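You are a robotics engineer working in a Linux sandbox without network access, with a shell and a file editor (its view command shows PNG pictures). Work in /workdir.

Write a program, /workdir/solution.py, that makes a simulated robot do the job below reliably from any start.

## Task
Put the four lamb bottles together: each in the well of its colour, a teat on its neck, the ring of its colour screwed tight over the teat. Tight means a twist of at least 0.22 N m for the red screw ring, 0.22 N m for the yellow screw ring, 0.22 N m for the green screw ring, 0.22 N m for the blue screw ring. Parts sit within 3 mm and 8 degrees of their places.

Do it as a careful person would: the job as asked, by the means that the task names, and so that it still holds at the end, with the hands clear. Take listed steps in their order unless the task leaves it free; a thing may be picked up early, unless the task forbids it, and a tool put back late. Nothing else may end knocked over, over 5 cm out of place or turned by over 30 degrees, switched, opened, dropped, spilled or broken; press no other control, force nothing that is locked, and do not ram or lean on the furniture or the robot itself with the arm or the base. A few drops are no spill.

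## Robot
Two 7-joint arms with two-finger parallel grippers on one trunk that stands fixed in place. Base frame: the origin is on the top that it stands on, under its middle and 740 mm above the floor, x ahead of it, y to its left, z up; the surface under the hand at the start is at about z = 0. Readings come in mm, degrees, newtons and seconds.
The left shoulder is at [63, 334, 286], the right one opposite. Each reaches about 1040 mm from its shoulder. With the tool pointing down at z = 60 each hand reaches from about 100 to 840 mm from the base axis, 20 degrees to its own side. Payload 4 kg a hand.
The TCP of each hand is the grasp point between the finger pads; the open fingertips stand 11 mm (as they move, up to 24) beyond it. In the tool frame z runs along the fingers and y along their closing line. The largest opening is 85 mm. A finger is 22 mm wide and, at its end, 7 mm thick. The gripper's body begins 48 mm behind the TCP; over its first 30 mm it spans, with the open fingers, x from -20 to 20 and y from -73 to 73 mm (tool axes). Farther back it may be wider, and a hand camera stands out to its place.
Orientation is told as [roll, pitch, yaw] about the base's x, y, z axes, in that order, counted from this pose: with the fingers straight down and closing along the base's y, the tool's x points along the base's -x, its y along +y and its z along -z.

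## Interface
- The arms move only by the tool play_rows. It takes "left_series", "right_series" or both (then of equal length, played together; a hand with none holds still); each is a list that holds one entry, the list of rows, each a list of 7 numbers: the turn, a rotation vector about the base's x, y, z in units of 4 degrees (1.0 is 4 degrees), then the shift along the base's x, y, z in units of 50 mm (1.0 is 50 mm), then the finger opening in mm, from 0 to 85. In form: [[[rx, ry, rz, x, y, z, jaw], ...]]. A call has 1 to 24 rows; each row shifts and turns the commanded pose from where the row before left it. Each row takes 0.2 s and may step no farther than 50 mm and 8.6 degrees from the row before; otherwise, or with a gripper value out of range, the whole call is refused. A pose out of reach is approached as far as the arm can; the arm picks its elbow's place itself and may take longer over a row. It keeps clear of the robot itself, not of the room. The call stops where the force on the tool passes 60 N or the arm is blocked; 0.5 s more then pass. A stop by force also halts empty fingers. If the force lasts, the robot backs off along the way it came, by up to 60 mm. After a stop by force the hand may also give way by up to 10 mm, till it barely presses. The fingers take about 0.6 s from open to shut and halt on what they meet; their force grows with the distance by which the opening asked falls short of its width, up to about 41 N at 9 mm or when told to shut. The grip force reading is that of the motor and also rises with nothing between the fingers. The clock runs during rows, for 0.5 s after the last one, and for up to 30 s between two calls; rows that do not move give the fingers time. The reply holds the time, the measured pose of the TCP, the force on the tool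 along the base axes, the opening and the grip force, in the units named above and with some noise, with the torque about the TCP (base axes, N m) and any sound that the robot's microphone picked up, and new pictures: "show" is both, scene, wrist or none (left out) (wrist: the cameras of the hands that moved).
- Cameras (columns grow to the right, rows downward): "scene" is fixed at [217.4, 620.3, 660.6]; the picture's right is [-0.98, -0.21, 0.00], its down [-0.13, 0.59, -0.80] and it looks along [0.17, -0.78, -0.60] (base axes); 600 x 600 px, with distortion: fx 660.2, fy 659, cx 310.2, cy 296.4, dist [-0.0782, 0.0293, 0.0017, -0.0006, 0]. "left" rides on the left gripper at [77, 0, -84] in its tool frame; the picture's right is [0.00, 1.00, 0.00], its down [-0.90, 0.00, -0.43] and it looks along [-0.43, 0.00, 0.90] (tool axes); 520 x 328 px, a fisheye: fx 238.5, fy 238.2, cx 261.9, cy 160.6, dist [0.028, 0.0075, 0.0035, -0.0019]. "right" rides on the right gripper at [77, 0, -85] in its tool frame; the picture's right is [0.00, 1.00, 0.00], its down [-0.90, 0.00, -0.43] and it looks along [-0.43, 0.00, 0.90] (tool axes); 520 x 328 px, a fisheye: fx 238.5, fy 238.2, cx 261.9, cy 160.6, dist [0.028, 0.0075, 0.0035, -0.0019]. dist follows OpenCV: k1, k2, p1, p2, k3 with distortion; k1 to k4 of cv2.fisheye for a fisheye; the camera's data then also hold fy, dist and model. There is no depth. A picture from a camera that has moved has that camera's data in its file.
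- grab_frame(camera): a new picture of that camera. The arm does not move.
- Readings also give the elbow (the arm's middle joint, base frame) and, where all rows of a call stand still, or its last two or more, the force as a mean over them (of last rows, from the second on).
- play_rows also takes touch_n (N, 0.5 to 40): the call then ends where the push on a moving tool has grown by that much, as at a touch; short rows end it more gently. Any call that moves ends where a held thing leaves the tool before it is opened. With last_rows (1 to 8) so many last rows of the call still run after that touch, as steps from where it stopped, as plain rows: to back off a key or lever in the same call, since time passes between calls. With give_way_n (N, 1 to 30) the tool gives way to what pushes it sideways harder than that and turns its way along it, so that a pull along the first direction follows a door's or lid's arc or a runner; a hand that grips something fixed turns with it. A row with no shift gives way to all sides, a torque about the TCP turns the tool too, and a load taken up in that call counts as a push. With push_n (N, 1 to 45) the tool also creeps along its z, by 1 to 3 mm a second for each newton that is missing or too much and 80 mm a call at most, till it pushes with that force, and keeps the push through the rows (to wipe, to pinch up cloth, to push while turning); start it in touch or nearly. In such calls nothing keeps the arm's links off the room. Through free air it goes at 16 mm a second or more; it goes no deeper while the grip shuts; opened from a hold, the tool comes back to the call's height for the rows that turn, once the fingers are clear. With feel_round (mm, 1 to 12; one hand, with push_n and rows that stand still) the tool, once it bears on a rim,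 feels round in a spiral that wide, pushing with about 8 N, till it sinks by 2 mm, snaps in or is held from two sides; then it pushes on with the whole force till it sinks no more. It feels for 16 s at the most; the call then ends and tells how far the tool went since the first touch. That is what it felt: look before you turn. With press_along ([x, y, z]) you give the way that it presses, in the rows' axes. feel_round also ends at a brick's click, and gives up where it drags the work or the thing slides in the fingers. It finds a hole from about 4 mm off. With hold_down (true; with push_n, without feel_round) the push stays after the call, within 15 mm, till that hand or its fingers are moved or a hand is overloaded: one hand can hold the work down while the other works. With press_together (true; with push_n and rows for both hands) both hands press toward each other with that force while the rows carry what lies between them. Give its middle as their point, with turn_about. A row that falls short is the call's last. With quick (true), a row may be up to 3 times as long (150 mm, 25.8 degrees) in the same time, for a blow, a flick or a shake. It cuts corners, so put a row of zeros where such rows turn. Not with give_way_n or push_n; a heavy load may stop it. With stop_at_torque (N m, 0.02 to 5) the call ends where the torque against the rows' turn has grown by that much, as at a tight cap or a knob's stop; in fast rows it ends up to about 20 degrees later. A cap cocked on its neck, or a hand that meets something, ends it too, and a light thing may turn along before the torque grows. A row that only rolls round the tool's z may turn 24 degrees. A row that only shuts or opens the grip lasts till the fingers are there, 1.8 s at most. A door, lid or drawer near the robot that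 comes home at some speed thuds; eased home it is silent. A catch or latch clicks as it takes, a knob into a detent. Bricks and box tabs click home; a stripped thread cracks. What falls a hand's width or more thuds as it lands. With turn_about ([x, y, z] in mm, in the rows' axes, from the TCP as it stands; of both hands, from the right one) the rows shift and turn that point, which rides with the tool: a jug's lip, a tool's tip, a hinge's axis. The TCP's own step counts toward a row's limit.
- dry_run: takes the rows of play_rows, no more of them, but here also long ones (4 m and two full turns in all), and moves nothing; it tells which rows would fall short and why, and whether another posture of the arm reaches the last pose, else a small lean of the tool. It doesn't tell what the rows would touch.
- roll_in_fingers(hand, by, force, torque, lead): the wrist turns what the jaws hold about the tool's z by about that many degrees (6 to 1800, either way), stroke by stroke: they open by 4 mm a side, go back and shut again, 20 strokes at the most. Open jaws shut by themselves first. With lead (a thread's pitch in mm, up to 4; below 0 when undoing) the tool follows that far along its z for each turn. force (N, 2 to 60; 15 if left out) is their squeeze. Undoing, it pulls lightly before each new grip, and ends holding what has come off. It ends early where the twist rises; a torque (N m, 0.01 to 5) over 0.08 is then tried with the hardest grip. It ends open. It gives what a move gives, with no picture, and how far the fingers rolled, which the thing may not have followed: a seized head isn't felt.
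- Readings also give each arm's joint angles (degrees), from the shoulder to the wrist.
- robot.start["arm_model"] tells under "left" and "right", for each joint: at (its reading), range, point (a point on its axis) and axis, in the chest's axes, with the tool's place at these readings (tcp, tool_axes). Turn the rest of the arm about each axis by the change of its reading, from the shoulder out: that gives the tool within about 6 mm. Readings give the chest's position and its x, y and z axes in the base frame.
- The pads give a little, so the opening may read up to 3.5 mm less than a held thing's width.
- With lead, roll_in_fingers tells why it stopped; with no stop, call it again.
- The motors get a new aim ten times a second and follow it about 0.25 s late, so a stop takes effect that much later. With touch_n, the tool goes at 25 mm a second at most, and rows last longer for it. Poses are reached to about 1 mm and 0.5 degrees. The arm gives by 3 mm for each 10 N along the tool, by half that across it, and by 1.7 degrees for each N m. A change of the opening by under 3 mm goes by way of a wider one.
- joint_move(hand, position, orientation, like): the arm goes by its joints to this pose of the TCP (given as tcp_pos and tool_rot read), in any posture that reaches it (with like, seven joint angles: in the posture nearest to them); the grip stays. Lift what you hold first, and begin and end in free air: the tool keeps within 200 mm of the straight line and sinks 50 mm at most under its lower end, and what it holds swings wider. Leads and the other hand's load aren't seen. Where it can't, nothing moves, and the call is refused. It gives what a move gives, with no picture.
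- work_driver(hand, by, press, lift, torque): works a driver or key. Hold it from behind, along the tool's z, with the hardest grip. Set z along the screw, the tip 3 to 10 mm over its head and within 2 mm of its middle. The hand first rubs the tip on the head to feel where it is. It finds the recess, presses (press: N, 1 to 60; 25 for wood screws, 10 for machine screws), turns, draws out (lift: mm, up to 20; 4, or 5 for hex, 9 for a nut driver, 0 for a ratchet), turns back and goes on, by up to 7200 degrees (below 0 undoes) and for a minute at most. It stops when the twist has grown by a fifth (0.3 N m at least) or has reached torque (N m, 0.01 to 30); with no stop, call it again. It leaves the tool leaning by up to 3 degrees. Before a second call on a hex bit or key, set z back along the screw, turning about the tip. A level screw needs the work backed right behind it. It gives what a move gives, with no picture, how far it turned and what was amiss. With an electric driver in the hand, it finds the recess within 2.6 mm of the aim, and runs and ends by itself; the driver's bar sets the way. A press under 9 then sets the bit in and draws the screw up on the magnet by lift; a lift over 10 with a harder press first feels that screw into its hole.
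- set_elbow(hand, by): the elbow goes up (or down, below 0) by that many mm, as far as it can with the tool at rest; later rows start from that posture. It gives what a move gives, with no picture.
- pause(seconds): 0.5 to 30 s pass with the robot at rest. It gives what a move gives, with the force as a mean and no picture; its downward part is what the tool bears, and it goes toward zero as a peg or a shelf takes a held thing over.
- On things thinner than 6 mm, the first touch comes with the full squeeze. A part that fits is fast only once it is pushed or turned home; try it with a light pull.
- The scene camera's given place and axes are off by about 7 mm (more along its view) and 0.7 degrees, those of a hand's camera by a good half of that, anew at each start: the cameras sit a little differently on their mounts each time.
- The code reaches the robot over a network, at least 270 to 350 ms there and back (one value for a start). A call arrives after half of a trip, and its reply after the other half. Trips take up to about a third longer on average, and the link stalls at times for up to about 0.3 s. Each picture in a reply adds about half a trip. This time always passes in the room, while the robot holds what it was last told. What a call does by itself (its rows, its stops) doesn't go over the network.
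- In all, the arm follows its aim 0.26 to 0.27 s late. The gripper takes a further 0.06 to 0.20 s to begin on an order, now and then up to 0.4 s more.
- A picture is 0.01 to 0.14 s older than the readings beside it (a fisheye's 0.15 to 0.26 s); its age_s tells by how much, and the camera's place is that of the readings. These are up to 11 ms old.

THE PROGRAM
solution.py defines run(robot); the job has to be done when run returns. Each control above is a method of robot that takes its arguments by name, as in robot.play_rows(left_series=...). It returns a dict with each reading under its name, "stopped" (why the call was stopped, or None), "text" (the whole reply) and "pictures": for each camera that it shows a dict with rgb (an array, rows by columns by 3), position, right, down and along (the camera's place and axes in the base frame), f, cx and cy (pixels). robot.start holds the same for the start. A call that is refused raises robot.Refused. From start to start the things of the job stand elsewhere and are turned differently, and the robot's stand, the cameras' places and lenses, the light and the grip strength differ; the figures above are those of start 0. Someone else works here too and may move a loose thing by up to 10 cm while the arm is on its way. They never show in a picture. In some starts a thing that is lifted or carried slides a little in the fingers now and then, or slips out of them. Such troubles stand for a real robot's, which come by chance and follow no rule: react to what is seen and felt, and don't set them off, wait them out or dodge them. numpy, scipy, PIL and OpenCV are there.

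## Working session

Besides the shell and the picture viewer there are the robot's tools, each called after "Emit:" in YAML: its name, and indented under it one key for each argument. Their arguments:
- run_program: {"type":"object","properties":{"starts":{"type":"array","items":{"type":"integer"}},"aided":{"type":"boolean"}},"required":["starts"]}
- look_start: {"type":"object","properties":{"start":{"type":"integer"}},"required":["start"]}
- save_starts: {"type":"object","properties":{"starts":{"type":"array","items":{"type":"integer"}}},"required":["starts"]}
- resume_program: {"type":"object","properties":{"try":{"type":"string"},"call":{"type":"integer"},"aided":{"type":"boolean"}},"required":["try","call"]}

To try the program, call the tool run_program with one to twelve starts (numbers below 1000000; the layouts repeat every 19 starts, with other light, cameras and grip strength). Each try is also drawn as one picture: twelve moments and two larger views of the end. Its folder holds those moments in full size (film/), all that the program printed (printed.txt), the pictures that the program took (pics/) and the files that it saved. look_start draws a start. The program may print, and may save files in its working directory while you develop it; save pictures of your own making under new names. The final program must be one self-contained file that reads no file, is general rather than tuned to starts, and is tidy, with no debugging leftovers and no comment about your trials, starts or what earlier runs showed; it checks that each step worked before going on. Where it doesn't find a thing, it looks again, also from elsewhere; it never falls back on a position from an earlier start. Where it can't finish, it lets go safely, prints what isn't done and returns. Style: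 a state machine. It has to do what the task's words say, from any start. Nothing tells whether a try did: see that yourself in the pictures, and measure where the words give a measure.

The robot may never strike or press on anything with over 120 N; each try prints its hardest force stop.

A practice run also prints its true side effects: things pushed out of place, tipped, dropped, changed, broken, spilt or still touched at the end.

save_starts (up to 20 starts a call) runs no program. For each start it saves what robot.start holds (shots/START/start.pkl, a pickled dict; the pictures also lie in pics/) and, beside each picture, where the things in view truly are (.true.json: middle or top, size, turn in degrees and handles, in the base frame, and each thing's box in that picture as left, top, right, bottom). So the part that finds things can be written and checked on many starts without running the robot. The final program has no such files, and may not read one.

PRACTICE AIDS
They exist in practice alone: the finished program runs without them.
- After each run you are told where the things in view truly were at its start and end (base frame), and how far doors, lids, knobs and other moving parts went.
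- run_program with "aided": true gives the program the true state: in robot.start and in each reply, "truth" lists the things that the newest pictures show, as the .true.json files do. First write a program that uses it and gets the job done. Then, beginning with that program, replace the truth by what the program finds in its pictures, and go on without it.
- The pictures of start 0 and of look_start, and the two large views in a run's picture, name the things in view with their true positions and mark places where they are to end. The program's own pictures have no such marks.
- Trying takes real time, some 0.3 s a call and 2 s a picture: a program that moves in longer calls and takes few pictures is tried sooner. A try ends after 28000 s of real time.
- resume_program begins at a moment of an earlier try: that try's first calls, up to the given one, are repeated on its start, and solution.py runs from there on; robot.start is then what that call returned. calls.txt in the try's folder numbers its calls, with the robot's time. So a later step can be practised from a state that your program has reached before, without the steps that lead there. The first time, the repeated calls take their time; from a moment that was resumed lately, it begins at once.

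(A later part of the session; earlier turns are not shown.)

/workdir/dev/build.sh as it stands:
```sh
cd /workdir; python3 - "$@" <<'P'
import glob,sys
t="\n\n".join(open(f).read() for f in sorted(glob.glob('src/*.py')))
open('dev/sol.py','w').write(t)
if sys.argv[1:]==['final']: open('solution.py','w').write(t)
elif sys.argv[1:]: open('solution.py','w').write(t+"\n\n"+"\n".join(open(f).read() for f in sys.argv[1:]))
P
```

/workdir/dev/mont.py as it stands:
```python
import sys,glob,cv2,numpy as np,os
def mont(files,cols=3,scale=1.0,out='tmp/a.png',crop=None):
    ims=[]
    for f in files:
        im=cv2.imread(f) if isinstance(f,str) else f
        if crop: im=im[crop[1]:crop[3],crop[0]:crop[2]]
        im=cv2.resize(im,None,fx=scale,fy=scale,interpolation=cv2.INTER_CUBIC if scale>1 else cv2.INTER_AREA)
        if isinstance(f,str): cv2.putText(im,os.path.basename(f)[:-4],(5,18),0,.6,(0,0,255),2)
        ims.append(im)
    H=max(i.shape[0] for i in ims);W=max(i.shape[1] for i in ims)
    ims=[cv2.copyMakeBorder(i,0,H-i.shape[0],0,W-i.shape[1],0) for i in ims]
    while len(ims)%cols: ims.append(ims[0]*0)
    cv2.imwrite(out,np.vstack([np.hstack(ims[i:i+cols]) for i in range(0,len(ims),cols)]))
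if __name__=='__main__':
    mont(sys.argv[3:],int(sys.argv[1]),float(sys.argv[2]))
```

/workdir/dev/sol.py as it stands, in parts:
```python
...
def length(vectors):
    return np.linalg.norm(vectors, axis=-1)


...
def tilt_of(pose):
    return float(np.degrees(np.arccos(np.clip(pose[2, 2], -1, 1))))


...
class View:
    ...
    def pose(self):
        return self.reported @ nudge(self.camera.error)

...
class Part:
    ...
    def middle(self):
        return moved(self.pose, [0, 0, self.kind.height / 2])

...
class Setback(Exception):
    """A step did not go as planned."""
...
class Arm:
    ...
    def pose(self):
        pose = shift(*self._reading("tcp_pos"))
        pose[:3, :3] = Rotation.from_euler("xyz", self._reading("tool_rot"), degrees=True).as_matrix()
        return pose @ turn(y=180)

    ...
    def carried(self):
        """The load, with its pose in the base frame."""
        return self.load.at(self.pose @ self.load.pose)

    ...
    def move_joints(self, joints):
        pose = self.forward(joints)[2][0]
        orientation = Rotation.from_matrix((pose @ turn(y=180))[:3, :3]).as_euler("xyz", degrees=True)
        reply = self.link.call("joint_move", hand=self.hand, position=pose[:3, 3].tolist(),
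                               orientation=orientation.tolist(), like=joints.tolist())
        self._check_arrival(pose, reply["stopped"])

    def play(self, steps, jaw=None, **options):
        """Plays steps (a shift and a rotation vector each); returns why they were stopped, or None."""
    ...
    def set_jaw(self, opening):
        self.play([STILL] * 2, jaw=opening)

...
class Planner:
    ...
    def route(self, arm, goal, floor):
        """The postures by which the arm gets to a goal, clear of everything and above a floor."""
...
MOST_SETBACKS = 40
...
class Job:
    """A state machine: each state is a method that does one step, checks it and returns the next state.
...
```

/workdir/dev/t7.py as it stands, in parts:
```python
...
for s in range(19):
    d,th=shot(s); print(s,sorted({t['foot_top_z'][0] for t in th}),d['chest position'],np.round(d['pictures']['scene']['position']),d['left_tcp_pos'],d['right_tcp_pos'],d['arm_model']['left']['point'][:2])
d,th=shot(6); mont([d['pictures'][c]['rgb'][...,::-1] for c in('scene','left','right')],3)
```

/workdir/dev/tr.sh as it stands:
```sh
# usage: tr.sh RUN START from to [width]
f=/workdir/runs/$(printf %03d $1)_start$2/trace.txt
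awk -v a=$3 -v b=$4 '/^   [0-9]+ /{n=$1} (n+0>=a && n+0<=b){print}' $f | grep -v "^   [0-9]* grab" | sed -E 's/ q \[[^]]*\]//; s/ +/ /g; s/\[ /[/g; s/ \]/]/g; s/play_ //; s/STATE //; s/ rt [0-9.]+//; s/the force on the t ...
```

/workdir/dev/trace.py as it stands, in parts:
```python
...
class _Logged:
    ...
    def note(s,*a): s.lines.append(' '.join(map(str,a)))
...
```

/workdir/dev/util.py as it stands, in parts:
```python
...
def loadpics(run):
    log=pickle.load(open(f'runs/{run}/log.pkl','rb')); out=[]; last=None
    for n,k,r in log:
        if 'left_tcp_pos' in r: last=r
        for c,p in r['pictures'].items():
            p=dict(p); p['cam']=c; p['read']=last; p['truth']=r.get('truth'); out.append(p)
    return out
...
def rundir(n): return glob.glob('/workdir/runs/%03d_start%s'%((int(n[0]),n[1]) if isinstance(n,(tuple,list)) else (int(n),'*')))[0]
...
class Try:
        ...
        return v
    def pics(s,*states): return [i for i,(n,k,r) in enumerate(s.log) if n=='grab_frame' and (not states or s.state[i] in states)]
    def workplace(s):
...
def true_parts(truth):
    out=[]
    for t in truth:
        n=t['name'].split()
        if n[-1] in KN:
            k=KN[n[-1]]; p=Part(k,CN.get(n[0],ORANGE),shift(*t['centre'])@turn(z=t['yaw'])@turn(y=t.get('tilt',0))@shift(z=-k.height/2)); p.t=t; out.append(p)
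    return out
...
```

Emit:
run_program:
  starts: [8,14,15,16,18,2,9,13]
  aided: true

```text
start 8: the program ran to its end; ended at 784 s after 347 calls; force stops 0; side effects: none; picture: runs/012_start8/film.png
truly, at the start (base frame, mm): red bottle middle [294.0, 253.0, 64.0], turned -112.0 degrees; rubber teat middle [439.0, -176.0, 27.0], turned 19.0 degrees; yellow bottle middle [91.0, 209.0, 64.0], turned 70.0 degrees; rubber teat middle [466.0, -257.0, 27.0], turned 163.0 degrees; green bottle middle [349.0, 59.0, 64.0], turned 68.0 degrees; rubber teat middle [124.0, -72.0, 27.0], turned 156.0 degrees; blue bottle middle [114.0, 8.0, 64.0], turned 50.0 degrees; rubber teat middle [106.0, -154.0, 27.0], turned -171.0 degrees; red screw ring middle [279.0, -367.0, 9.0], turned 121.0 degrees; yellow screw ring middle [124.0, -220.0, 9.0], turned 44.0 degrees; green screw ring middle [368.0, -38.0, 9.0], turned 25.0 degrees; blue screw ring middle [374.0, -430.0, 9.0], turned 68.0 degrees; bottle leaflet middle [623.0, -160.0, 133.0], turned -91.0 degrees
truly, at the end (base frame, mm): red bottle middle [265.0, 27.0, 74.0], turned 177.0 degrees; rubber teat middle [265.0, -148.0, 159.0], turned 58.0 degrees; yellow bottle middle [265.0, -61.0, 74.0], turned -3.0 degrees; rubber teat middle [265.0, -236.0, 159.0], turned -155.0 degrees; green bottle middle [265.0, -149.0, 74.0], turned -3.0 degrees; rubber teat middle [264.0, -61.0, 159.0], turned 126.0 degrees; blue bottle middle [265.0, -237.0, 74.0], turned -3.0 degrees; rubber teat middle [265.0, 27.0, 159.0], turned -158.0 degrees; red screw ring middle [265.0, 27.0, 134.0], turned 138.0 degrees; yellow screw ring middle [265.0, -61.0, 134.0], turned 44.0 degrees; green screw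 ring middle [265.0, -149.0, 134.0], turned -20.0 degrees; blue screw ring middle [265.0, -237.0, 134.0], turned 71.0 degrees; new cartridge middle [265.0, 525.0, 40.0], turned -90.0 degrees; clogged cartridge middle [400.0, 545.0, 40.0], turned -90.0 degrees
All four bottles are put together.
sim 783 s, real 786 s, calls 348, setbacks 0

start 14: the program ran to its end; ended at 735 s after 323 calls; force stops 0; side effects: none; picture: runs/012_start14/film.png
truly, at the start (base frame, mm): red bottle middle [764.0, 503.0, 64.0], turned 154.0 degrees; rubber teat middle [206.0, 249.0, 27.0], turned -180.0 degrees; yellow bottle middle [535.0, 586.0, 64.0], turned 41.0 degrees; rubber teat middle [279.0, 445.0, 27.0], turned 20.0 degrees; green bottle middle [727.0, 588.0, 64.0], turned 92.0 degrees; rubber teat middle [387.0, 72.0, 27.0], turned 161.0 degrees; blue bottle middle [617.0, 790.0, 64.0], turned -157.0 degrees; rubber teat middle [564.0, 318.0, 27.0], turned -156.0 degrees; red screw ring middle [408.0, 188.0, 9.0], turned 27.0 degrees; yellow screw ring middle [406.0, -23.0, 9.0], turned 37.0 degrees; green screw ring middle [235.0, 135.0, 9.0], turned 87.0 degrees; blue screw ring middle [471.0, 238.0, 9.0], turned -44.0 degrees; bottle leaflet middle [671.0, 154.0, 133.0], turned -135.0 degrees
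truly, at the end (base frame, mm): red bottle middle [560.0, 468.0, 74.0], turned 132.0 degrees; rubber teat middle [560.0, 468.0, 159.0], turned 128.0 degrees; yellow bottle middle [497.0, 406.0, 74.0], turned 43.0 degrees; rubber teat middle [436.0, 343.0, 159.0], turned 18.0 degrees; green bottle middle [436.0, 344.0, 74.0], turned 132.0 degrees; rubber teat middle [373.0, 282.0, 159.0], turned 175.0 degrees; blue bottle middle [373.0, 281.0, 74.0], turned -138.0 degrees; rubber teat middle [498.0, 405.0, 159.0], turned -158.0 degrees; red screw ring middle [560.0, 468.0, 134.0], turned 59.0 degrees; yellow screw ring middle [497.0, 406.0, 134.0], turned 36.0 degrees; green screw ring middle [436.0, 344.0, 134.0], turned 117.0 degrees; blue screw ring middle [373.0, 281.0, 134.0], turned -45.0 degrees
All four bottles are put together.
sim 734 s, real 767 s, calls 324, setbacks 0

start 15: the program ran to its end; ended at 711 s after 325 calls; force stops 0; side effects: none; picture: runs/012_start15/film.png
truly, at the start (base frame, mm): red bottle middle [391.0, -218.0, 64.0], turned 74.0 degrees; rubber teat middle [159.0, -312.0, 27.0], turned -27.0 degrees; yellow bottle middle [144.0, -16.0, 64.0], turned -158.0 degrees; rubber teat middle [273.0, -511.0, 27.0], turned 7.0 degrees; green bottle middle [386.0, -95.0, 64.0], turned 15.0 degrees; rubber teat middle [175.0, -492.0, 27.0], turned 116.0 degrees; blue bottle middle [245.0, 231.0, 64.0], turned 17.0 degrees; rubber teat middle [459.0, -423.0, 27.0], turned 136.0 degrees; red screw ring middle [408.0, -300.0, 9.0], turned 28.0 degrees; yellow screw ring middle [145.0, -139.0, 9.0], turned 78.0 degrees; green screw ring middle [304.0, -426.0, 9.0], turned -12.0 degrees; blue screw ring middle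 [178.0, -212.0, 9.0], turned -122.0 degrees; bottle leaflet middle [616.0, -225.0, 133.0], turned -84.0 degrees
truly, at the end (base frame, mm): red bottle middle [265.0, -23.0, 74.0], turned 176.0 degrees; rubber teat middle [265.0, -23.0, 159.0], turned -56.0 degrees; yellow bottle middle [265.0, -111.0, 74.0], turned 176.0 degrees; rubber teat middle [265.0, -286.0, 159.0], turned 97.0 degrees; green bottle middle [265.0, -199.0, 74.0], turned -3.0 degrees; rubber teat middle [265.0, -112.0, 159.0], turned 113.0 degrees; blue bottle middle [265.0, -287.0, 74.0], turned -93.0 degrees; rubber teat middle [265.0, -198.0, 159.0], turned -139.0 degrees; red screw ring middle [265.0, -23.0, 134.0], turned 58.0 degrees; yellow screw ring middle [265.0, -111.0, 134.0], turned 64.0 degrees; green screw ring middle [265.0, -199.0, 134.0], turned 76.0 degrees; blue screw ring middle [265.0, -287.0, 134.0], turned -93.0 degrees; new cartridge middle [265.0, 475.0, 40.0], turned -90.0 degrees; clogged cartridge middle [400.0, 495.0, 40.0], turned -90.0 degrees
All four bottles are put together.
sim 710 s, real 738 s, calls 326, setbacks 0

start 16: the program ran to its end; ended at 763 s after 342 calls; force stops 0; side effects: none; picture: runs/012_start16/film.png
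truly, at the start (base frame, mm): red bottle middle [620.0, -283.0, 64.0], turned 145.0 degrees; rubber teat middle [99.0, -212.0, 27.0], turned 12.0 degrees; yellow bottle middle [391.0, -388.0, 64.0], turned 29.0 degrees; rubber teat middle [456.0, -129.0, 27.0], turned 112.0 degrees; green bottle middle [497.0, -559.0, 64.0], turned 0.0 degrees; rubber teat middle [391.0, -18.0, 27.0], turned -86.0 degrees; blue bottle middle [713.0, -512.0, 64.0], turned 110.0 degrees; rubber teat middle [279.0, -142.0, 27.0], turned 98.0 degrees; red screw ring middle [136.0, -269.0, 9.0], turned 67.0 degrees; yellow screw ring middle [204.0, -180.0, 9.0], turned -48.0 degrees; green screw ring middle [195.0, 28.0, 9.0], turned 40.0 degrees; blue screw ring middle [290.0, -323.0, 9.0], turned 17.0 degrees; bottle leaflet middle [259.0, -587.0, 133.0], turned 139.0 degrees; folded green t-shirt middle [486.0, 286.0, 31.0], turned 46.0 degrees; folded green t-shirt middle [490.0, 277.0, 10.0], turned 44.0 degrees; scrap tray middle [735.0, -764.0, 15.0], turned 135.0 degrees
truly, at the end (base frame, mm): red bottle middle [539.0, -419.0, 74.0], turned 132.0 degrees; rubber teat middle [539.0, -419.0, 159.0], turned 21.0 degrees; yellow bottle middle [476.0, -356.0, 74.0], turned 42.0 degrees; rubber teat middle [414.0, -295.0, 159.0], turned 107.0 degrees; green bottle middle [414.0, -294.0, 74.0], turned -49.0 degrees; rubber teat middle [352.0, -232.0, 159.0], turned -89.0 degrees; blue bottle middle [352.0, -231.0, 74.0], turned 133.0 degrees; rubber teat middle [476.0, -356.0, 159.0], turned 79.0 degrees; red screw ring middle [539.0, -419.0, 134.0], turned -83.0 degrees; yellow screw ring middle [476.0, -356.0, 134.0], turned -2.0 degrees; green screw ring middle [414.0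, -294.0, 134.0], turned -53.0 degrees; blue screw ring middle [352.0, -231.0, 134.0], turned 18.0 degrees; bottle leaflet middle [259.0, -587.0, 133.0], turned 139.0 degrees
All four bottles are put together.
sim 762 s, real 769 s, calls 343, setbacks 0

start 18: the program ran to its end; ended at 910 s after 385 calls; force stops 0; side effects: none; picture: runs/012_start18/film.png
truly, at the start (base frame, mm): red bottle middle [375.0, -32.0, 64.0], turned -54.0 degrees; rubber teat middle [428.0, -500.0, 27.0], turned -86.0 degrees; yellow bottle middle [135.0, 5.0, 64.0], turned 11.0 degrees; rubber teat middle [193.0, -540.0, 27.0], turned 25.0 degrees; green bottle middle [437.0, 163.0, 64.0], turned 136.0 degrees; rubber teat middle [163.0, -230.0, 27.0], turned -164.0 degrees; blue bottle middle [128.0, 153.0, 64.0], turned -69.0 degrees; rubber teat middle [374.0, -149.0, 27.0], turned 172.0 degrees; red screw ring middle [388.0, -554.0, 9.0], turned 96.0 degrees; yellow screw ring middle [316.0, -492.0, 9.0], turned -59.0 degrees; green screw ring middle [372.0, -263.0, 9.0], turned 172.0 degrees; blue screw ring middle [178.0, -444.0, 9.0], turned -93.0 degrees; bottle leaflet middle [605.0, -212.0, 133.0], turned -88.0 degrees
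truly, at the end (base frame, mm): red bottle middle [265.0, -73.0, 74.0], turned -92.0 degrees; rubber teat middle [265.0, -249.0, 159.0], turned 1.0 degrees; yellow bottle middle [265.0, -161.0, 74.0], turned -93.0 degrees; rubber teat middle [265.0, -336.0, 159.0], turned -128.0 degrees; green bottle middle [265.0, -249.0, 74.0], turned 86.0 degrees; rubber teat middle [265.0, -161.0, 159.0], turned -167.0 degrees; blue bottle middle [265.0, -337.0, 74.0], turned 177.0 degrees; rubber teat middle [265.0, -74.0, 159.0], turned -145.0 degrees; red screw ring middle [265.0, -73.0, 134.0], turned 173.0 degrees; yellow screw ring middle [265.0, -161.0, 134.0], turned -16.0 degrees; green screw ring middle [265.0, -249.0, 134.0], turned 142.0 degrees; blue screw ring middle [265.0, -337.0, 134.0], turned -106.0 degrees; new cartridge middle [265.0, 425.0, 40.0], turned -90.0 degrees; red end cap middle [255.0, 740.0, 11.0], turned -90.0 degrees; clogged cartridge middle [400.0, 445.0, 40.0], turned -90.0 degrees
Setback: the right hand fell short: stopped (right hand): the held thing left the tool; the commanded pose is now the measured one.
Setback: the rubber teat is not where it was seen.
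Setback: the rubber teat needs another grip.
All four bottles are put together.
sim 909 s, real 898 s, calls 386, setbacks 3

start 2: the program ran to its end; ended at 820 s after 367 calls; force stops 0; side effects: none; picture: runs/012_start2/film.png
truly, at the start (base frame, mm): red bottle middle [224.0, -37.0, 64.0], turned -31.0 degrees; rubber teat middle [430.0, -476.0, 27.0], turned 1.0 degrees; yellow bottle middle [381.0, 29.0, 64.0], turned -134.0 degrees; rubber teat middle [341.0, -510.0, 27.0], turned -154.0 degrees; green bottle middle [438.0, -96.0, 64.0], turned 15.0 degrees; rubber teat middle [95.0, -455.0, 27.0], turned 148.0 degrees; blue bottle middle [232.0, 52.0, 64.0], turned 38.0 degrees; rubber teat middle [395.0, -292.0, 27.0], turned 161.0 degrees; red screw ring middle [86.0, -610.0, 9.0], turned 90.0 degrees; yellow screw ring middle [235.0, -628.0, 9.0], turned 36.0 degrees; green screw ring middle [369.0, -631.0, 9.0], turned -111.0 degrees; blue screw ring middle [96.0, -746.0, 9.0], turned -152.0 degrees; bottle leaflet middle [611.0, -331.0, 133.0], turned -86.0 degrees; scrap tray middle [370.0, 210.0, 15.0], turned -90.0 degrees
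truly, at the end (base frame, mm): red bottle middle [265.0, -173.0, 74.0], turned -94.0 degrees; rubber teat middle [265.0, -350.0, 159.0], turned 41.0 degrees; yellow bottle middle [265.0, -261.0, 74.0], turned 177.0 degrees; rubber teat middle [265.0, -437.0, 159.0], turned -145.0 degrees; green bottle middle [265.0, -349.0, 74.0], turned -4.0 degrees; rubber teat middle [264.0, -173.0, 159.0], turned 145.0 degrees; blue bottle middle [265.0, -437.0, 74.0], turned -93.0 degrees; rubber teat middle [265.0, -261.0, 159.0], turned 160.0 degrees; red screw ring middle [265.0, -173.0, 134.0], turned -37.0 degrees; yellow screw ring middle [265.0, -261.0, 134.0], turned 67.0 degrees; green screw ring middle [265.0, -349.0, 134.0], turned -125.0 degrees; blue screw ring middle [265.0, -437.0, 134.0], turned -135.0 degrees; red end cap middle [255.0, 640.0, 11.0], turned -90.0 degrees; steel screen middle [370.0, 645.0, 62.0], turned -90.0 degrees; blue filter bell middle [380.0, 765.0, 74.0], turned -90.0 degrees; new cartridge middle [265.0, 325.0, 40.0], turned -90.0 degrees
All four bottles are put together.
sim 820 s, real 814 s, calls 368, setbacks 0

start 9: the program ran to its end; ended at 797 s after 339 calls; force stops 0; side effects: none; picture: runs/012_start9/film.png
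truly, at the start (base frame, mm): red bottle middle [424.0, 146.0, 64.0], turned -7.0 degrees; rubber teat middle [97.0, -469.0, 27.0], turned 176.0 degrees; yellow bottle middle [217.0, 209.0, 64.0], turned -86.0 degrees; rubber teat middle [183.0, -84.0, 27.0], turned -29.0 degrees; green bottle middle [418.0, -4.0, 64.0], turned -156.0 degrees; rubber teat middle [283.0, -349.0, 27.0], turned 123.0 degrees; blue bottle middle [89.0, 59.0, 64.0], turned 108.0 degrees; rubber teat middle [439.0, -358.0, 27.0], turned 69.0 degrees; red screw ring middle [269.0, -432.0, 9.0], turned -86.0 degrees; yellow screw ring middle [105.0, -149.0, 9.0], turned -81.0 degrees; green screw ring middle [400.0, -259.0, 9.0], turned -79.0 degrees; blue screw ring middle [408.0, -107.0, 9.0], turned 19.0 degrees; bottle leaflet middle [576.0, -27.0, 133.0], turned -92.0 degrees
truly, at the end (base frame, mm): red bottle middle [265.0, 27.0, 74.0], turned -3.0 degrees; rubber teat middle [265.0, -60.0, 159.0], turned -171.0 degrees; yellow bottle middle [265.0, -61.0, 74.0], turned -93.0 degrees; rubber teat middle [265.0, 27.0, 159.0], turned -4.0 degrees; green bottle middle [265.0, -149.0, 74.0], turned 177.0 degrees; rubber teat middle [265.0, -149.0, 159.0], turned 75.0 degrees; blue bottle middle [265.0, -237.0, 74.0], turned -3.0 degrees; rubber teat middle [265.0, -236.0, 159.0], turned 128.0 degrees; red screw ring middle [265.0, 27.0, 134.0], turned -165.0 degrees; yellow screw ring middle [265.0, -61.0, 134.0], turned -63.0 degrees; green screw ring middle [265.0, -149.0, 134.0], turned -81.0 degrees; blue screw ring middle [265.0, -237.0, 134.0], turned -28.0 degrees; new cartridge middle [265.0, 525.0, 40.0], turned -90.0 degrees; clogged cartridge middle [400.0, 545.0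, 40.0], turned -90.0 degrees
Setback: the fingers met something on their way to the blue ring.
Setback: the blue ring is not where it was seen.
All four bottles are put together.
sim 797 s, real 780 s, calls 340, setbacks 2

start 13: the program ran to its end; ended at 818 s after 361 calls; force stops 0; side effects: none; picture: runs/012_start13/film.png
truly, at the start (base frame, mm): red bottle middle [304.0, 231.0, 64.0], turned 84.0 degrees; rubber teat middle [127.0, -238.0, 27.0], turned -78.0 degrees; yellow bottle middle [414.0, 16.0, 64.0], turned 45.0 degrees; rubber teat middle [394.0, -415.0, 27.0], turned -154.0 degrees; green bottle middle [283.0, 331.0, 64.0], turned 135.0 degrees; rubber teat middle [164.0, -15.0, 27.0], turned 179.0 degrees; blue bottle middle [105.0, 186.0, 64.0], turned -104.0 degrees; rubber teat middle [141.0, -185.0, 27.0], turned 179.0 degrees; red screw ring middle [395.0, -477.0, 9.0], turned 162.0 degrees; yellow screw ring middle [385.0, -175.0, 9.0], turned 138.0 degrees; green screw ring middle [213.0, -393.0, 9.0], turned -158.0 degrees; blue screw ring middle [343.0, -269.0, 9.0], turned 32.0 degrees; bottle leaflet middle [582.0, -139.0, 133.0], turned -92.0 degrees
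truly, at the end (base frame, mm): red bottle middle [265.0, 77.0, 74.0], turned 87.0 degrees; rubber teat middle [264.0, 77.0, 159.0], turned -52.0 degrees; yellow bottle middle [265.0, -11.0, 74.0], turned 87.0 degrees; rubber teat middle [266.0, -187.0, 159.0], turned -140.0 degrees; green bottle middle [265.0, -99.0, 74.0], turned 87.0 degrees; rubber teat middle [265.0, -100.0, 159.0], turned 131.0 degrees; blue bottle middle [265.0, -187.0, 74.0], turned 178.0 degrees; rubber teat middle [265.0, -10.0, 159.0], turned 172.0 degrees; red screw ring middle [265.0, 77.0, 134.0], turned 164.0 degrees; yellow screw ring middle [265.0, -11.0, 134.0], turned 124.0 degrees; green screw ring middle [265.0, -99.0, 134.0], turned 173.0 degrees; blue screw ring middle [265.0, -187.0, 134.0], turned 35.0 degrees; clogged cartridge middle [400.0, 595.0, 40.0], turned -90.0 degrees; scrap tray middle [370.0, 460.0, 15.0], turned -90.0 degrees
All four bottles are put together.
sim 818 s, real 843 s, calls 362, setbacks 0
```

```bash
cd /workdir; n=$(grep -n "SETBACK" runs/012_start18/trace.txt | head -1 | cut -d: -f1); c=$(sed -n "$((n-1))p" runs/012_start18/trace.txt | awk '{print $1}'); sh dev/tr.sh 12 18 $c $((c+75)) 170 | grep -v "^ [0-9]" | tr '\n' '|' | cut -c1-3000; echo; n=$(grep -n "SETBACK" runs/012_start9/trace.txt | head -1 | cut -d: -f1); c=$(sed -n "$((n-1))p" runs/012_start9/trace.txt | awk '{print $1}'); sh dev/tr.sh 12 9 $((c-3)) $((c+12)) 200
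```

```text
 SETBACK the right hand fell short: stopped : the held thing left the tool; the commanded pose is now the measured one|recover |choose |examine [(5, [265.0, -338.0, 150.0]), (2, [304.0, -505.0, 20.0])] | loose+ yellow ring [316.6 -491.5 8.7] tilt 0 q 0.60| seatedcount 7|choose |examine [(5, [214.0, -553.0, 20.0])] | loose+ rubber teat [207.8 -569.3 27.2] tilt 0 q 0.43| seatedcount 7|choose |approach rubber teat [207.8 -569.3 27.2] tilt 0 q 0.43 (12, 22.0, 0)|aim | SETBACK the rubber teat is not where it was seen| loose- rubber teat [207.8 -569.3 27.2] tilt 0 q 0.43|recover |choose |examine [(5, [208.0, -569.0, 20.0])] | loose+ rubber teat [214.6 -556.6 10.4] tilt 100 q 0.76| seatedcount 7|choose |approach rubber teat [214.6 -556.6 10.4] tilt 100 q 0.76 (20.6, 22.0, -46)|aim |grip rubber teat [215.2 -556.4 10.4] tilt 100 q 0.87 | load [-17. 0. 33.6] slant 54.7 foot [202.1 -581.3 86.6]|set_down |choose |examine [(5, [165.0, -796.0, 20.0]), (3, [-55.0, -639.0, 20.0])] | loose+ rubber teat [163.4 -797.3 27.2] tilt 0 q 0.88| seatedcount 7|choose |approach rubber teat [163.4 -797.3 27.2] tilt 0 q 0.88 (12, 22.0, 0)|aim |grip rubber teat [163. -796.7 27.2] tilt 0 q 0.84 | load [0.3 0. 57.1] slant -0.0 foot [163.1 -796.4 71.7]|carry |seat | load [0.3 0. 57.1] slant -0.0 foot [266.5 -337. 132.1]|release | seated rubber teat [266.9 -336.6 159.2] tilt 0 q 0.79 off [1. 0.4 0.]|choose |approach yellow ring [316.6 -490.4 8.7] tilt 0 q 0.67 (40.3, 22.0, 0)|aim |grip yellow ring [316.9 -490.4 8.7] tilt 0 q 0.81 | load [-0.4 0. 25.1] slant 0.3 foot [317.2 -490.1 66.1]|carry |seat | load [-0.4 0. 25.1] slant 0.3 foot [266.6 -159.1 134.8]|release | seated yellow ring [266.7 -158.8 142.] tilt 0 q 0.57 off [0.6 2.2 -1.7]|choose |reach_for_ring |run_ring_down |

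 199 joint r t 459.2 [329.7 -141.8 224.3] [0.2 0.2 125.6] [-0.7 0. -0.4] Mz 0.0 o 62.8 0.1 
 200 joint r t 461.3 [408.2 -108.4 82.1] [0.1 -0.2 120.1] [0.4 0.4 -0.1] Mz 0.01 o 62.8 0.0 
aim 
grip blue ring [407.8 -106.6 8.7] tilt 0 q 0.57 
 202 r {'touch_n': 6.0} t 465.4 [407.7 -105.7 35.2] [0. 0.1 119.8] [-0.1 1. 2.1] Mz 0.0 o 63.2 0.6 { row 13 : TOUCH"}
 SETBACK the fingers met something on their way to the blue ring
recover 
 203 r t 468.1 [407. -106.2 219.9] [-0.2 0.1 119.8] [-0.2 -0.2 0.2] Mz 0.04 o 63.0 0.0 
choose 
approach blue ring [407.8 -106.6 8.7] tilt 0 q 0.57 (40.3, 22.0, 0)
 204 joint r t 471.0 [407.9 -106.9 82.4] [0. -0.2 90.] [-0.6 0.5 -0.1] Mz -0.01 o 63.0 0.1 
aim 
 SETBACK the blue ring is not where it was seen
 loose+ blue ring [378.1 -149.6 8.7] tilt 0 q 0.72
 loose- blue ring [407.8 -106.6 8.7] tilt 0 q 0.57
recover 
 206 r t 473.9 [406.9 -103.8 219.6] [-0.1 -0.2 90.1] [-0.1 0.5 0.6] Mz 0.02 o 63.0 0.2 
choose 
approach blue ring [378.1 -149.6 8.7] tilt 0 q 0.72 (40.3, 22.0, 0)
 207 joint r t 478.5 [378.5 -150. 82.4] [0.1 -0.1 149.8] [0.4 0. 0.7] Mz -0.01 o 63.0 0.0 
aim 
grip blue ring [377.5 -149.7 8.7] tilt 0 q 0.76 
 209 r {'touch_n': 6.0} t 482.6 [376.4 -150. 24.7] [0.2 -0.1 150.2] [0.3 -0.4 -0.5] Mz 0.01 o 63.0 0.1 
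 210 r t 484.8 [376.5 -149.9 24.9] [-0.3 0.1 150.3] [0.6 -0.3 -1.1] Mz 0.0 o 39.8 29.0 
 212 r t 487.0 [376.6 -149.6 92.3] [-0.3 0.1 150.3] [0.4 -0.4 -1.1] Mz -0.01 o 39.8 28.5 
 load [0.8 0. 24.9] slant 0.1 foot [377.4 -149.9 67.4]
carry 
 214 joint r t 490.2 [271.2 -222.8 246.6] [0.2 0.1 135.2] [1.1 -0.1 0.1] Mz -0.02 o 39.8 28.5 
```

```bash
cd /workdir && cat > dev/drop.py <<'EOF'
# ---- development: drops parts on purpose, to practise the recovery (not part of the final program) ----
_P_DROP={'bottle':.5,'teat':.4,'ring':.4}; _MOST_DROPS=2; MOST_SETBACKS=60
_travel=Job.travel; _drops=Counter(); _rng=np.random.default_rng()
def _dropping_travel(self,option,floor,opening=None):
    arm=option.arm
    if arm.load is None or option.pose[2,3]<90 or tilt_of(arm.carried.pose)>10 or _drops[arm.load.kind]>=_MOST_DROPS or _rng.random()>_P_DROP[arm.load.kind.name]: return _travel(self,option,floor,opening)
    _drops[arm.load.kind]+=1; phase=_rng.choice(['lift','carry','carry','hover']); steps=[STILL]*3
    if phase=='hover': _travel(self,option,floor,opening)
    if phase=='carry':
        way=self.planner.route(arm,option.joints,floor)
        for q in way[:-1]: arm.move_joints(q)
        q0=arm.joints; f=_rng.uniform(.1,.9); arm.move_joints(q0+f*(way[-1]-q0))
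        d=option.hover[:3,3]-arm.pose[:3,3]; steps=[np.r_[d*min(1,70/length(d))/4,0,0,0]]*4
    self.link.robot.note('  DROP',arm.load.name,phase); print('DROP',arm.load.name,phase)
    arm.play(steps,jaw=arm.opening+14); arm.play([STILL]*2); arm.set_jaw(0.0)
    raise Setback('dropped')
Job.travel=_dropping_travel
def _quiet(self,trouble): self.setbacks+=1
Job.note_setback=_quiet
EOF
cat > dev/story.py <<'EOF'
# usage: story.py RUN START [from to]: the unusual parts of a try, with the truth after each drop
from util import *
run,s=int(sys.argv[1]),sys.argv[2]; lo,hi=(int(sys.argv[3]),int(sys.argv[4])) if sys.argv[3:] else (0,9999)
L=open(rundir((run,s))+'/trace.txt').read().splitlines(); log=pickle.load(open(rundir((run,s))+'/log.pkl','rb'))
n=0; odd=False; out=[]; seen=set()
sq=lambda l:re.sub(r'(\d)\.\d*(?=[ \],])',r'\1',re.sub(r' +',' ',l)).replace('[ ','[').replace(' ]',']').replace('rubber ','').replace('STATE ','').replace(' tilt ',' t').strip()
for l in L:
    m=re.match(r'   (\d+) ',l)
    if m:
        n=int(m[1]); r=log[n][2]
        if lo<=n<=hi and isinstance(r,dict):
            if 'force' in (r.get('stopped') or '') and 'changed' not in r['stopped']: out.append('!!'+r['stopped'][:90])
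            if log[n][0]=='grab_frame':
              for p in true_parts(r.get('truth') or []):
                key=(p.name,tuple(np.round(p.middle/6)),p.t.get('tilt',0)//6)
                if (p.t.get('tilt',0)>4 or 3<p.t['foot_top_z'][0]<8) and key not in seen: seen.add(key); out.append('TRUE<%s %s t%d>'%(p.name,p.middle.round().astype(int).tolist(),p.t['tilt']))
        continue
    if not lo<=n<=hi: continue
    if 'DROP' in l: out.append('\n%d:'%n)
    if 'SETBACK' in l or 'DROP' in l or l.startswith(('STATE examine','STATE review','STATE search')): odd=True
    if odd and not l.startswith(('STATE choose','STATE recover','STATE aim','  load','  seatedcount','  SETBACK dropped','STATE carry','STATE release')):
        l=sq(l.replace(' q 0.',' q'))
        out.append(('%d:'%n if 'SETBACK' in l else '')+('grip' if l.startswith('grip') else l[:l.index('[')] if l.startswith('seated') else l[:l.index(')')] if l.startswith('examine') else l))
    if l.startswith('seated'): odd=False
print(' | '.join(out))
EOF
sh dev/build.sh dev/trace.py dev/drop.py; python3 dev/story.py 12 18
```

```text
search | loose+ blue bottle [127 154 64] t0 q70 | approach red bottle [376 -32 64] t0 q53 (52, 22, 0) | loose- teat [373 -149 27] t0 q82 | grip | seat | seated red bottle  | examine [(5, [411, -187, 20] | loose+ teat [375 -149 27] t0 q83 | approach teat [375 -149 27] t0 q83 (12, 22, 0) | grip | seat | seated teat  | 149:SETBACK the right hand fell short: stopped (right hand): the held thing left the tool; the commanded pose is now the measured one | examine [(5, [265, -338, 150] | TRUE<rubber teat [214, -557, 11] t102> | loose+ yellow ring [316 -491 8] t0 q60 | examine [(5, [214, -553, 20] | loose+ teat [207 -569 27] t0 q43 | approach teat [207 -569 27] t0 q43 (12, 22, 0) | 161:SETBACK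 the teat is not where it was seen | loose- teat [207 -569 27] t0 q43 | examine [(5, [208, -569, 20] | loose+ teat [214 -556 10] t100 q76 | approach teat [214 -556 10] t100 q76 (20, 22, -46) | grip | set_down | TRUE<rubber teat [215, -557, 82] t102> | examine [(5, [165, -796, 20] | loose+ teat [163 -797 27] t0 q88 | approach teat [163 -797 27] t0 q88 (12, 22, 0) | grip | seat | seated teat  | review | finish
```

Emit:
run_program:
  starts: [19,20,21,23,24,29,31,33]
  aided: true

```text
start 19: the program ran to its end; ended at 4887 s after 1629 calls; force stops 0; side effects: none; picture: runs/013_start19/film.png
truly, at the start (base frame, mm): red bottle middle [413.0, -45.0, 64.0], turned -77.0 degrees; rubber teat middle [413.0, -133.0, 27.0], turned 61.0 degrees; yellow bottle middle [133.0, 25.0, 64.0], turned -98.0 degrees; rubber teat middle [433.0, -385.0, 27.0], turned -82.0 degrees; green bottle middle [326.0, 213.0, 64.0], turned -129.0 degrees; rubber teat middle [244.0, -410.0, 27.0], turned 179.0 degrees; blue bottle middle [412.0, 54.0, 64.0], turned -79.0 degrees; rubber teat middle [142.0, -326.0, 27.0], turned 175.0 degrees; red screw ring middle [351.0, -307.0, 9.0], turned -141.0 degrees; yellow screw ring middle [365.0, -402.0, 9.0], turned 108.0 degrees; green screw ring middle [167.0, -404.0, 9.0], turned -136.0 degrees; blue screw ring middle [61.0, -128.0, 9.0], turned -151.0 degrees; bottle leaflet middle [602.0, -126.0, 133.0], turned -99.0 degrees
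truly, at the end (base frame, mm): red bottle middle [265.0, 77.0, 74.0], turned -93.0 degrees; rubber teat middle [265.0, -187.0, 159.0], turned 39.0 degrees; yellow bottle middle [265.0, -11.0, 74.0], turned -93.0 degrees; rubber teat middle [266.0, 77.0, 159.0], turned 122.0 degrees; green bottle middle [265.0, -99.0, 74.0], turned -93.0 degrees; rubber teat middle [265.0, -99.0, 159.0], turned 173.0 degrees; blue bottle middle [265.0, -187.0, 74.0], turned -4.0 degrees; rubber teat middle [265.0, -11.0, 159.0], turned 156.0 degrees; red screw ring middle [265.0, 77.0, 134.0], turned -156.0 degrees; yellow screw ring middle [265.0, -11.0, 134.0], turned -160.0 degrees; green screw ring middle [265.0, -99.0, 134.0], turned -135.0 degrees; blue screw ring middle [265.0, -187.0, 134.0], turned 167.0 degrees; clogged cartridge middle [400.0, 595.0, 40.0], turned -90.0 degrees; scrap tray middle [370.0, 460.0, 15.0], turned -90.0 degrees
DROP yellow bottle hover
DROP blue bottle carry
DROP rubber teat lift
DROP rubber teat carry
DROP blue ring carry
DROP blue ring carry
All four bottles are put together.
sim 4886 s, real 4128 s, calls 1630, setbacks 41

start 20: the program ran to its end; ended at 1243 s after 523 calls; force stops 0; side effects: none; picture: runs/013_start20/film.png
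truly, at the start (base frame, mm): red bottle middle [381.0, 44.0, 64.0], turned 85.0 degrees; rubber teat middle [104.0, -65.0, 27.0], turned -141.0 degrees; yellow bottle middle [122.0, 46.0, 64.0], turned -113.0 degrees; rubber teat middle [202.0, -304.0, 27.0], turned 57.0 degrees; green bottle middle [344.0, 177.0, 64.0], turned 6.0 degrees; rubber teat middle [415.0, -438.0, 27.0], turned 76.0 degrees; blue bottle middle [262.0, 203.0, 64.0], turned -20.0 degrees; rubber teat middle [378.0, -285.0, 27.0], turned 42.0 degrees; red screw ring middle [127.0, -459.0, 9.0], turned 0.0 degrees; yellow screw ring middle [426.0, -69.0, 9.0], turned 95.0 degrees; green screw ring middle [129.0, -181.0, 9.0], turned 39.0 degrees; blue screw ring middle [254.0, -376.0, 9.0], turned -120.0 degrees; bottle leaflet middle [571.0, 10.0, 133.0], turned -92.0 degrees
truly, at the end (base frame, mm): red bottle middle [265.0, 26.0, 74.0], turned -180.0 degrees; rubber teat middle [118.0, 487.0, 11.0], turned -145.0 degrees; yellow bottle middle [265.0, -61.0, 74.0], turned 177.0 degrees; rubber teat middle [265.0, -60.0, 159.0], turned 42.0 degrees; green bottle middle [265.0, -149.0, 74.0], turned 177.0 degrees; rubber teat middle [266.0, -149.0, 159.0], turned 178.0 degrees; blue bottle middle [265.0, -237.0, 74.0], turned -3.0 degrees; rubber teat middle [265.0, -236.0, 159.0], turned 67.0 degrees; red screw ring middle [127.0, -459.0, 9.0], turned 0.0 degrees; yellow screw ring middle [265.0, -61.0, 134.0], turned 52.0 degrees; green screw ring middle [265.0, -149.0, 134.0], turned 28.0 degrees; blue screw ring middle [265.0, -237.0, 134.0], turned -148.0 degrees; new cartridge middle [265.0, 525.0, 40.0], turned -90.0 degrees; clogged cartridge middle [400.0, 545.0, 40.0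], turned -90.0 degrees
DROP red bottle carry
DROP green bottle carry
DROP rubber teat carry
DROP rubber teat carry
Not done at the red well: its teat is not in place, its ring is not in place.
sim 1242 s, real 1105 s, calls 524, setbacks 18

start 21: the program ran to its end; ended at 2408 s after 1054 calls; force stops 0; side effects: none; picture: runs/013_start21/film.png
truly, at the start (base frame, mm): red bottle middle [224.0, -37.0, 64.0], turned -31.0 degrees; rubber teat middle [430.0, -476.0, 27.0], turned 1.0 degrees; yellow bottle middle [381.0, 29.0, 64.0], turned -134.0 degrees; rubber teat middle [341.0, -510.0, 27.0], turned -154.0 degrees; green bottle middle [438.0, -96.0, 64.0], turned 15.0 degrees; rubber teat middle [95.0, -455.0, 27.0], turned 148.0 degrees; blue bottle middle [232.0, 52.0, 64.0], turned 38.0 degrees; rubber teat middle [395.0, -292.0, 27.0], turned 161.0 degrees; red screw ring middle [86.0, -610.0, 9.0], turned 90.0 degrees; yellow screw ring middle [235.0, -628.0, 9.0], turned 36.0 degrees; green screw ring middle [369.0, -631.0, 9.0], turned -111.0 degrees; blue screw ring middle [96.0, -746.0, 9.0], turned -152.0 degrees; bottle leaflet middle [611.0, -331.0, 133.0], turned -86.0 degrees; scrap tray middle [370.0, 210.0, 15.0], turned -90.0 degrees
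truly, at the end (base frame, mm): red bottle middle [266.0, -174.0, 74.0], turned -90.0 degrees; rubber teat middle [266.0, -175.0, 159.0], turned 157.0 degrees; yellow bottle middle [265.0, -261.0, 74.0], turned 177.0 degrees; rubber teat middle [266.0, -438.0, 159.0], turned -125.0 degrees; green bottle middle [265.0, -349.0, 74.0], turned -3.0 degrees; rubber teat middle [266.0, -349.0, 159.0], turned 142.0 degrees; blue bottle middle [265.0, -437.0, 74.0], turned -90.0 degrees; rubber teat middle [266.0, -261.0, 159.0], turned 156.0 degrees; yellow screw ring middle [265.0, -261.0, 134.0], turned 36.0 degrees; green screw ring middle [265.0, -349.0, 134.0], turned -49.0 degrees; blue screw ring middle [165.0, -746.0, 9.0], turned 156.0 degrees; red end cap middle [255.0, 640.0, 11.0], turned -90.0 degrees; steel screen middle [370.0, 645.0, 62.0], turned -90.0 degrees; blue filter bell middle [380.0, 765.0, 74.0], turned -90.0 degrees; new cartridge middle [265.0, 325.0, 40.0], turned -90.0 degrees
DROP yellow bottle hover
DROP rubber teat carry
DROP rubber teat carry
DROP blue ring carry
DROP red ring carry
Not done at the red well: its ring is not in place.
Not done at the blue well: its ring is not in place.
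sim 2407 s, real 1900 s, calls 1055, setbacks 61

start 23: the program ran to its end; ended at 2252 s after 780 calls; force stops 0; side effects: none; picture: runs/013_start23/film.png
truly, at the start (base frame, mm): red bottle middle [139.0, 73.0, 64.0], turned -101.0 degrees; rubber teat middle [410.0, -141.0, 27.0], turned 150.0 degrees; yellow bottle middle [327.0, 210.0, 64.0], turned -136.0 degrees; rubber teat middle [291.0, -332.0, 27.0], turned -73.0 degrees; green bottle middle [519.0, 217.0, 64.0], turned 94.0 degrees; rubber teat middle [107.0, -37.0, 27.0], turned -158.0 degrees; blue bottle middle [439.0, 57.0, 64.0], turned 131.0 degrees; rubber teat middle [126.0, -426.0, 27.0], turned -76.0 degrees; red screw ring middle [255.0, -506.0, 9.0], turned 80.0 degrees; yellow screw ring middle [355.0, -46.0, 9.0], turned -99.0 degrees; green screw ring middle [380.0, -362.0, 9.0], turned -159.0 degrees; blue screw ring middle [410.0, -279.0, 9.0], turned -156.0 degrees; bottle leaflet middle [579.0, -208.0, 133.0], turned -88.0 degrees
truly, at the end (base frame, mm): red bottle middle [265.0, 28.0, 74.0], turned -90.0 degrees; rubber teat middle [349.0, -99.0, 11.0], turned 175.0 degrees; yellow bottle middle [265.0, -62.0, 74.0], turned 90.0 degrees; rubber teat middle [291.0, -332.0, 27.0], turned -73.0 degrees; green bottle middle [369.0, -153.0, 44.0], turned -180.0 degrees; rubber teat middle [107.0, -37.0, 27.0], turned -158.0 degrees; blue bottle middle [266.0, -238.0, 74.0], turned 90.0 degrees; rubber teat middle [126.0, -426.0, 27.0], turned -76.0 degrees; red screw ring middle [255.0, -506.0, 9.0], turned 80.0 degrees; yellow screw ring middle [355.0, -46.0, 9.0], turned -99.0 degrees; green screw ring middle [380.0, -362.0, 9.0], turned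 -159.0 degrees; blue screw ring middle [410.0, -279.0, 9.0], turned -156.0 degrees; clogged cartridge middle [400.0, 545.0, 40.0], turned -90.0 degrees
DROP yellow bottle carry
DROP green bottle hover
Not done at the red well: its teat is not in place, its ring is not in place.
Not done at the yellow well: its teat is not in place, its ring is not in place.
Not done at the green well: its bottle is not in place, its teat is not in place, its ring is not in place.
Not done at the blue well: its teat is not in place, its ring is not in place.
sim 2252 s, real 1862 s, calls 781, setbacks 61

start 24: the program ran to its end; ended at 2423 s after 978 calls; force stops 0; side effects: none; picture: runs/013_start24/film.png
truly, at the start (base frame, mm): red bottle middle [526.0, -530.0, 64.0], turned -3.0 degrees; rubber teat middle [262.0, -360.0, 27.0], turned 36.0 degrees; yellow bottle middle [764.0, -578.0, 64.0], turned -4.0 degrees; rubber teat middle [286.0, -152.0, 27.0], turned -154.0 degrees; green bottle middle [649.0, -626.0, 64.0], turned 125.0 degrees; rubber teat middle [471.0, -22.0, 27.0], turned -109.0 degrees; blue bottle middle [717.0, -493.0, 64.0], turned 114.0 degrees; rubber teat middle [335.0, -371.0, 27.0], turned 91.0 degrees; red screw ring middle [235.0, -271.0, 9.0], turned 10.0 degrees; yellow screw ring middle [387.0, 42.0, 9.0], turned -105.0 degrees; green screw ring middle [69.0, -175.0, 9.0], turned -133.0 degrees; blue screw ring middle [486.0, -117.0, 9.0], turned 106.0 degrees; bottle leaflet middle [235.0, -577.0, 133.0], turned 143.0 degrees; folded green t-shirt middle [486.0, 286.0, 31.0], turned 46.0 degrees
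truly, at the end (base frame, mm): red bottle middle [539.0, -419.0, 74.0], turned 43.0 degrees; rubber teat middle [539.0, -419.0, 159.0], turned -152.0 degrees; yellow bottle middle [477.0, -356.0, 74.0], turned -48.0 degrees; rubber teat middle [352.0, -232.0, 159.0], turned 156.0 degrees; green bottle middle [415.0, -294.0, 74.0], turned -137.0 degrees; rubber teat middle [416.0, -294.0, 159.0], turned -175.0 degrees; blue bottle middle [352.0, -232.0, 74.0], turned -138.0 degrees; rubber teat middle [477.0, -356.0, 159.0], turned 119.0 degrees; red screw ring middle [539.0, -419.0, 134.0], turned -135.0 degrees; yellow screw ring middle [477.0, -356.0, 134.0], turned 146.0 degrees; green screw ring middle [415.0, -294.0, 134.0], turned -69.0 degrees; blue screw ring middle [352.0, -232.0, 134.0], turned 104.0 degrees; bottle leaflet middle [235.0, -577.0, 133.0], turned 143.0 degrees
DROP green bottle lift
DROP green bottle carry
DROP rubber teat hover
DROP rubber teat carry
All four bottles are put together.
sim 2422 s, real 1973 s, calls 979, setbacks 54

start 29: the program ran to its end; ended at 758 s after 239 calls; force stops 0; side effects: none; picture: runs/013_start29/film.png
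truly, at the start (base frame, mm): red bottle middle [174.0, -264.0, 64.0], turned 53.0 degrees; rubber teat middle [353.0, -239.0, 27.0], turned -149.0 degrees; yellow bottle middle [112.0, 47.0, 64.0], turned 61.0 degrees; rubber teat middle [154.0, -606.0, 27.0], turned 127.0 degrees; green bottle middle [144.0, -122.0, 64.0], turned -26.0 degrees; rubber teat middle [136.0, -437.0, 27.0], turned 131.0 degrees; blue bottle middle [475.0, 20.0, 64.0], turned 61.0 degrees; rubber teat middle [157.0, -763.0, 27.0], turned 145.0 degrees; red screw ring middle [169.0, -513.0, 9.0], turned 118.0 degrees; yellow screw ring middle [377.0, -507.0, 9.0], turned 69.0 degrees; green screw ring middle [397.0, -398.0, 9.0], turned 112.0 degrees; blue screw ring middle [310.0, -721.0, 9.0], turned 107.0 degrees; bottle leaflet middle [566.0, -250.0, 133.0], turned -86.0 degrees; folded green t-shirt middle [-195.0, -709.0, 31.0], turned -179.0 degrees; scrap tray middle [370.0, 210.0, 15.0], turned -90.0 degrees; folded green t-shirt middle [-192.0, -700.0, 10.0], turned 179.0 degrees
truly, at the end (base frame, mm): red bottle middle [174.0, -264.0, 64.0], turned 53.0 degrees; rubber teat middle [265.0, -348.0, 159.0], turned -169.0 degrees; yellow bottle middle [239.0, -224.0, 114.0], turned 12.0 degrees; rubber teat middle [154.0, -606.0, 27.0], turned 127.0 degrees; green bottle middle [265.0, -349.0, 74.0], turned -3.0 degrees; rubber teat middle [136.0, -437.0, 27.0], turned 131.0 degrees; blue bottle middle [265.0, -437.0, 74.0], turned -3.0 degrees; rubber teat middle [265.0, -437.0, 159.0], turned -132.0 degrees; red screw ring middle [169.0, -513.0, 9.0], turned 118.0 degrees; yellow screw ring middle [377.0, -507.0, 9.0], turned 69.0 degrees; green screw ring middle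 [265.0, -349.0, 134.0], turned 80.0 degrees; blue screw ring middle [265.0, -437.0, 134.0], turned 122.0 degrees; new cartridge middle [265.0, 325.0, 40.0], turned -90.0 degrees
DROP yellow bottle carry
DROP blue bottle lift
Not done at the red well: its bottle is not in place, its teat is not in place, its ring is not in place.
Not done at the yellow well: its bottle is not in place, its teat is not in place, its ring is not in place.
sim 757 s, real 2315 s, calls 240, setbacks 2

start 31: the program ran to its end; ended at 1659 s after 619 calls; force stops 0; side effects: none; picture: runs/013_start31/film.png
truly, at the start (base frame, mm): red bottle middle [69.0, -195.0, 64.0], turned -16.0 degrees; rubber teat middle [68.0, -640.0, 27.0], turned 43.0 degrees; yellow bottle middle [368.0, -179.0, 64.0], turned 155.0 degrees; rubber teat middle [252.0, -578.0, 27.0], turned -101.0 degrees; green bottle middle [205.0, -81.0, 64.0], turned 28.0 degrees; rubber teat middle [185.0, -586.0, 27.0], turned 166.0 degrees; blue bottle middle [361.0, -22.0, 64.0], turned 48.0 degrees; rubber teat middle [395.0, -607.0, 27.0], turned -64.0 degrees; red screw ring middle [354.0, -450.0, 9.0], turned 117.0 degrees; yellow screw ring middle [376.0, -281.0, 9.0], turned 109.0 degrees; green screw ring middle [350.0, -370.0, 9.0], turned 11.0 degrees; blue screw ring middle [308.0, -694.0, 9.0], turned 114.0 degrees; bottle leaflet middle [547.0, -367.0, 133.0], turned -95.0 degrees; scrap tray middle [320.0, 160.0, 15.0], turned -90.0 degrees
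truly, at the end (base frame, mm): red bottle middle [215.0, -223.0, 74.0], turned 0.0 degrees; rubber teat middle [214.0, -311.0, 159.0], turned 162.0 degrees; yellow bottle middle [215.0, -311.0, 74.0], turned 177.0 degrees; rubber teat middle [215.0, -223.0, 159.0], turned 85.0 degrees; green bottle middle [215.0, -399.0, 74.0], turned -3.0 degrees; rubber teat middle [216.0, -399.0, 159.0], turned -170.0 degrees; blue bottle middle [215.0, -487.0, 74.0], turned -3.0 degrees; rubber teat middle [215.0, -487.0, 159.0], turned -97.0 degrees; red screw ring middle [219.0, -228.0, 172.0], turned 131.0 degrees; yellow screw ring middle [215.0, -311.0, 134.0], turned 79.0 degrees; green screw ring middle [215.0, -399.0, 134.0], turned -1.0 degrees; blue screw ring middle [215.0, -487.0, 134.0], turned 88.0 degrees; steel screen middle [320.0, 595.0, 62.0], turned -90.0 degrees; blue filter bell middle [330.0, 715.0, 74.0], turned -90.0 degrees
DROP rubber teat carry
DROP rubber teat carry
DROP red ring carry
Not done at the red well: its teat is not in place, its ring is not in place.
sim 1658 s, real 1859 s, calls 620, setbacks 18

start 33: the program ran to its end; ended at 1179 s after 521 calls; force stops 0; side effects: none; picture: runs/013_start33/film.png
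truly, at the start (base frame, mm): red bottle middle [764.0, 503.0, 64.0], turned 154.0 degrees; rubber teat middle [206.0, 249.0, 27.0], turned -180.0 degrees; yellow bottle middle [535.0, 586.0, 64.0], turned 41.0 degrees; rubber teat middle [279.0, 445.0, 27.0], turned 20.0 degrees; green bottle middle [727.0, 588.0, 64.0], turned 92.0 degrees; rubber teat middle [387.0, 72.0, 27.0], turned 161.0 degrees; blue bottle middle [617.0, 790.0, 64.0], turned -157.0 degrees; rubber teat middle [564.0, 318.0, 27.0], turned -156.0 degrees; red screw ring middle [408.0, 188.0, 9.0], turned 27.0 degrees; yellow screw ring middle [406.0, -23.0, 9.0], turned 37.0 degrees; green screw ring middle [235.0, 135.0, 9.0], turned 87.0 degrees; blue screw ring middle [471.0, 238.0, 9.0], turned -44.0 degrees; bottle leaflet middle [671.0, 154.0, 133.0], turned -135.0 degrees
truly, at the end (base frame, mm): red bottle middle [560.0, 468.0, 74.0], turned 131.0 degrees; rubber teat middle [374.0, 282.0, 159.0], turned 147.0 degrees; yellow bottle middle [498.0, 406.0, 74.0], turned 41.0 degrees; rubber teat middle [436.0, 344.0, 159.0], turned 3.0 degrees; green bottle middle [436.0, 344.0, 74.0], turned -48.0 degrees; rubber teat middle [560.0, 467.0, 159.0], turned -144.0 degrees; blue bottle middle [374.0, 281.0, 74.0], turned 132.0 degrees; rubber teat middle [497.0, 406.0, 159.0], turned -161.0 degrees; red screw ring middle [560.0, 468.0, 134.0], turned 83.0 degrees; yellow screw ring middle [498.0, 406.0, 134.0], turned 35.0 degrees; green screw ring middle [436.0, 344.0, 134.0], turned 112.0 degrees; blue screw ring middle [374.0, 281.0, 134.0], turned -42.0 degrees
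DROP yellow bottle carry
DROP green bottle hover
DROP rubber teat carry
DROP red ring lift
DROP green ring carry
All four bottles are put together.
sim 1178 s, real 1106 s, calls 522, setbacks 9
```

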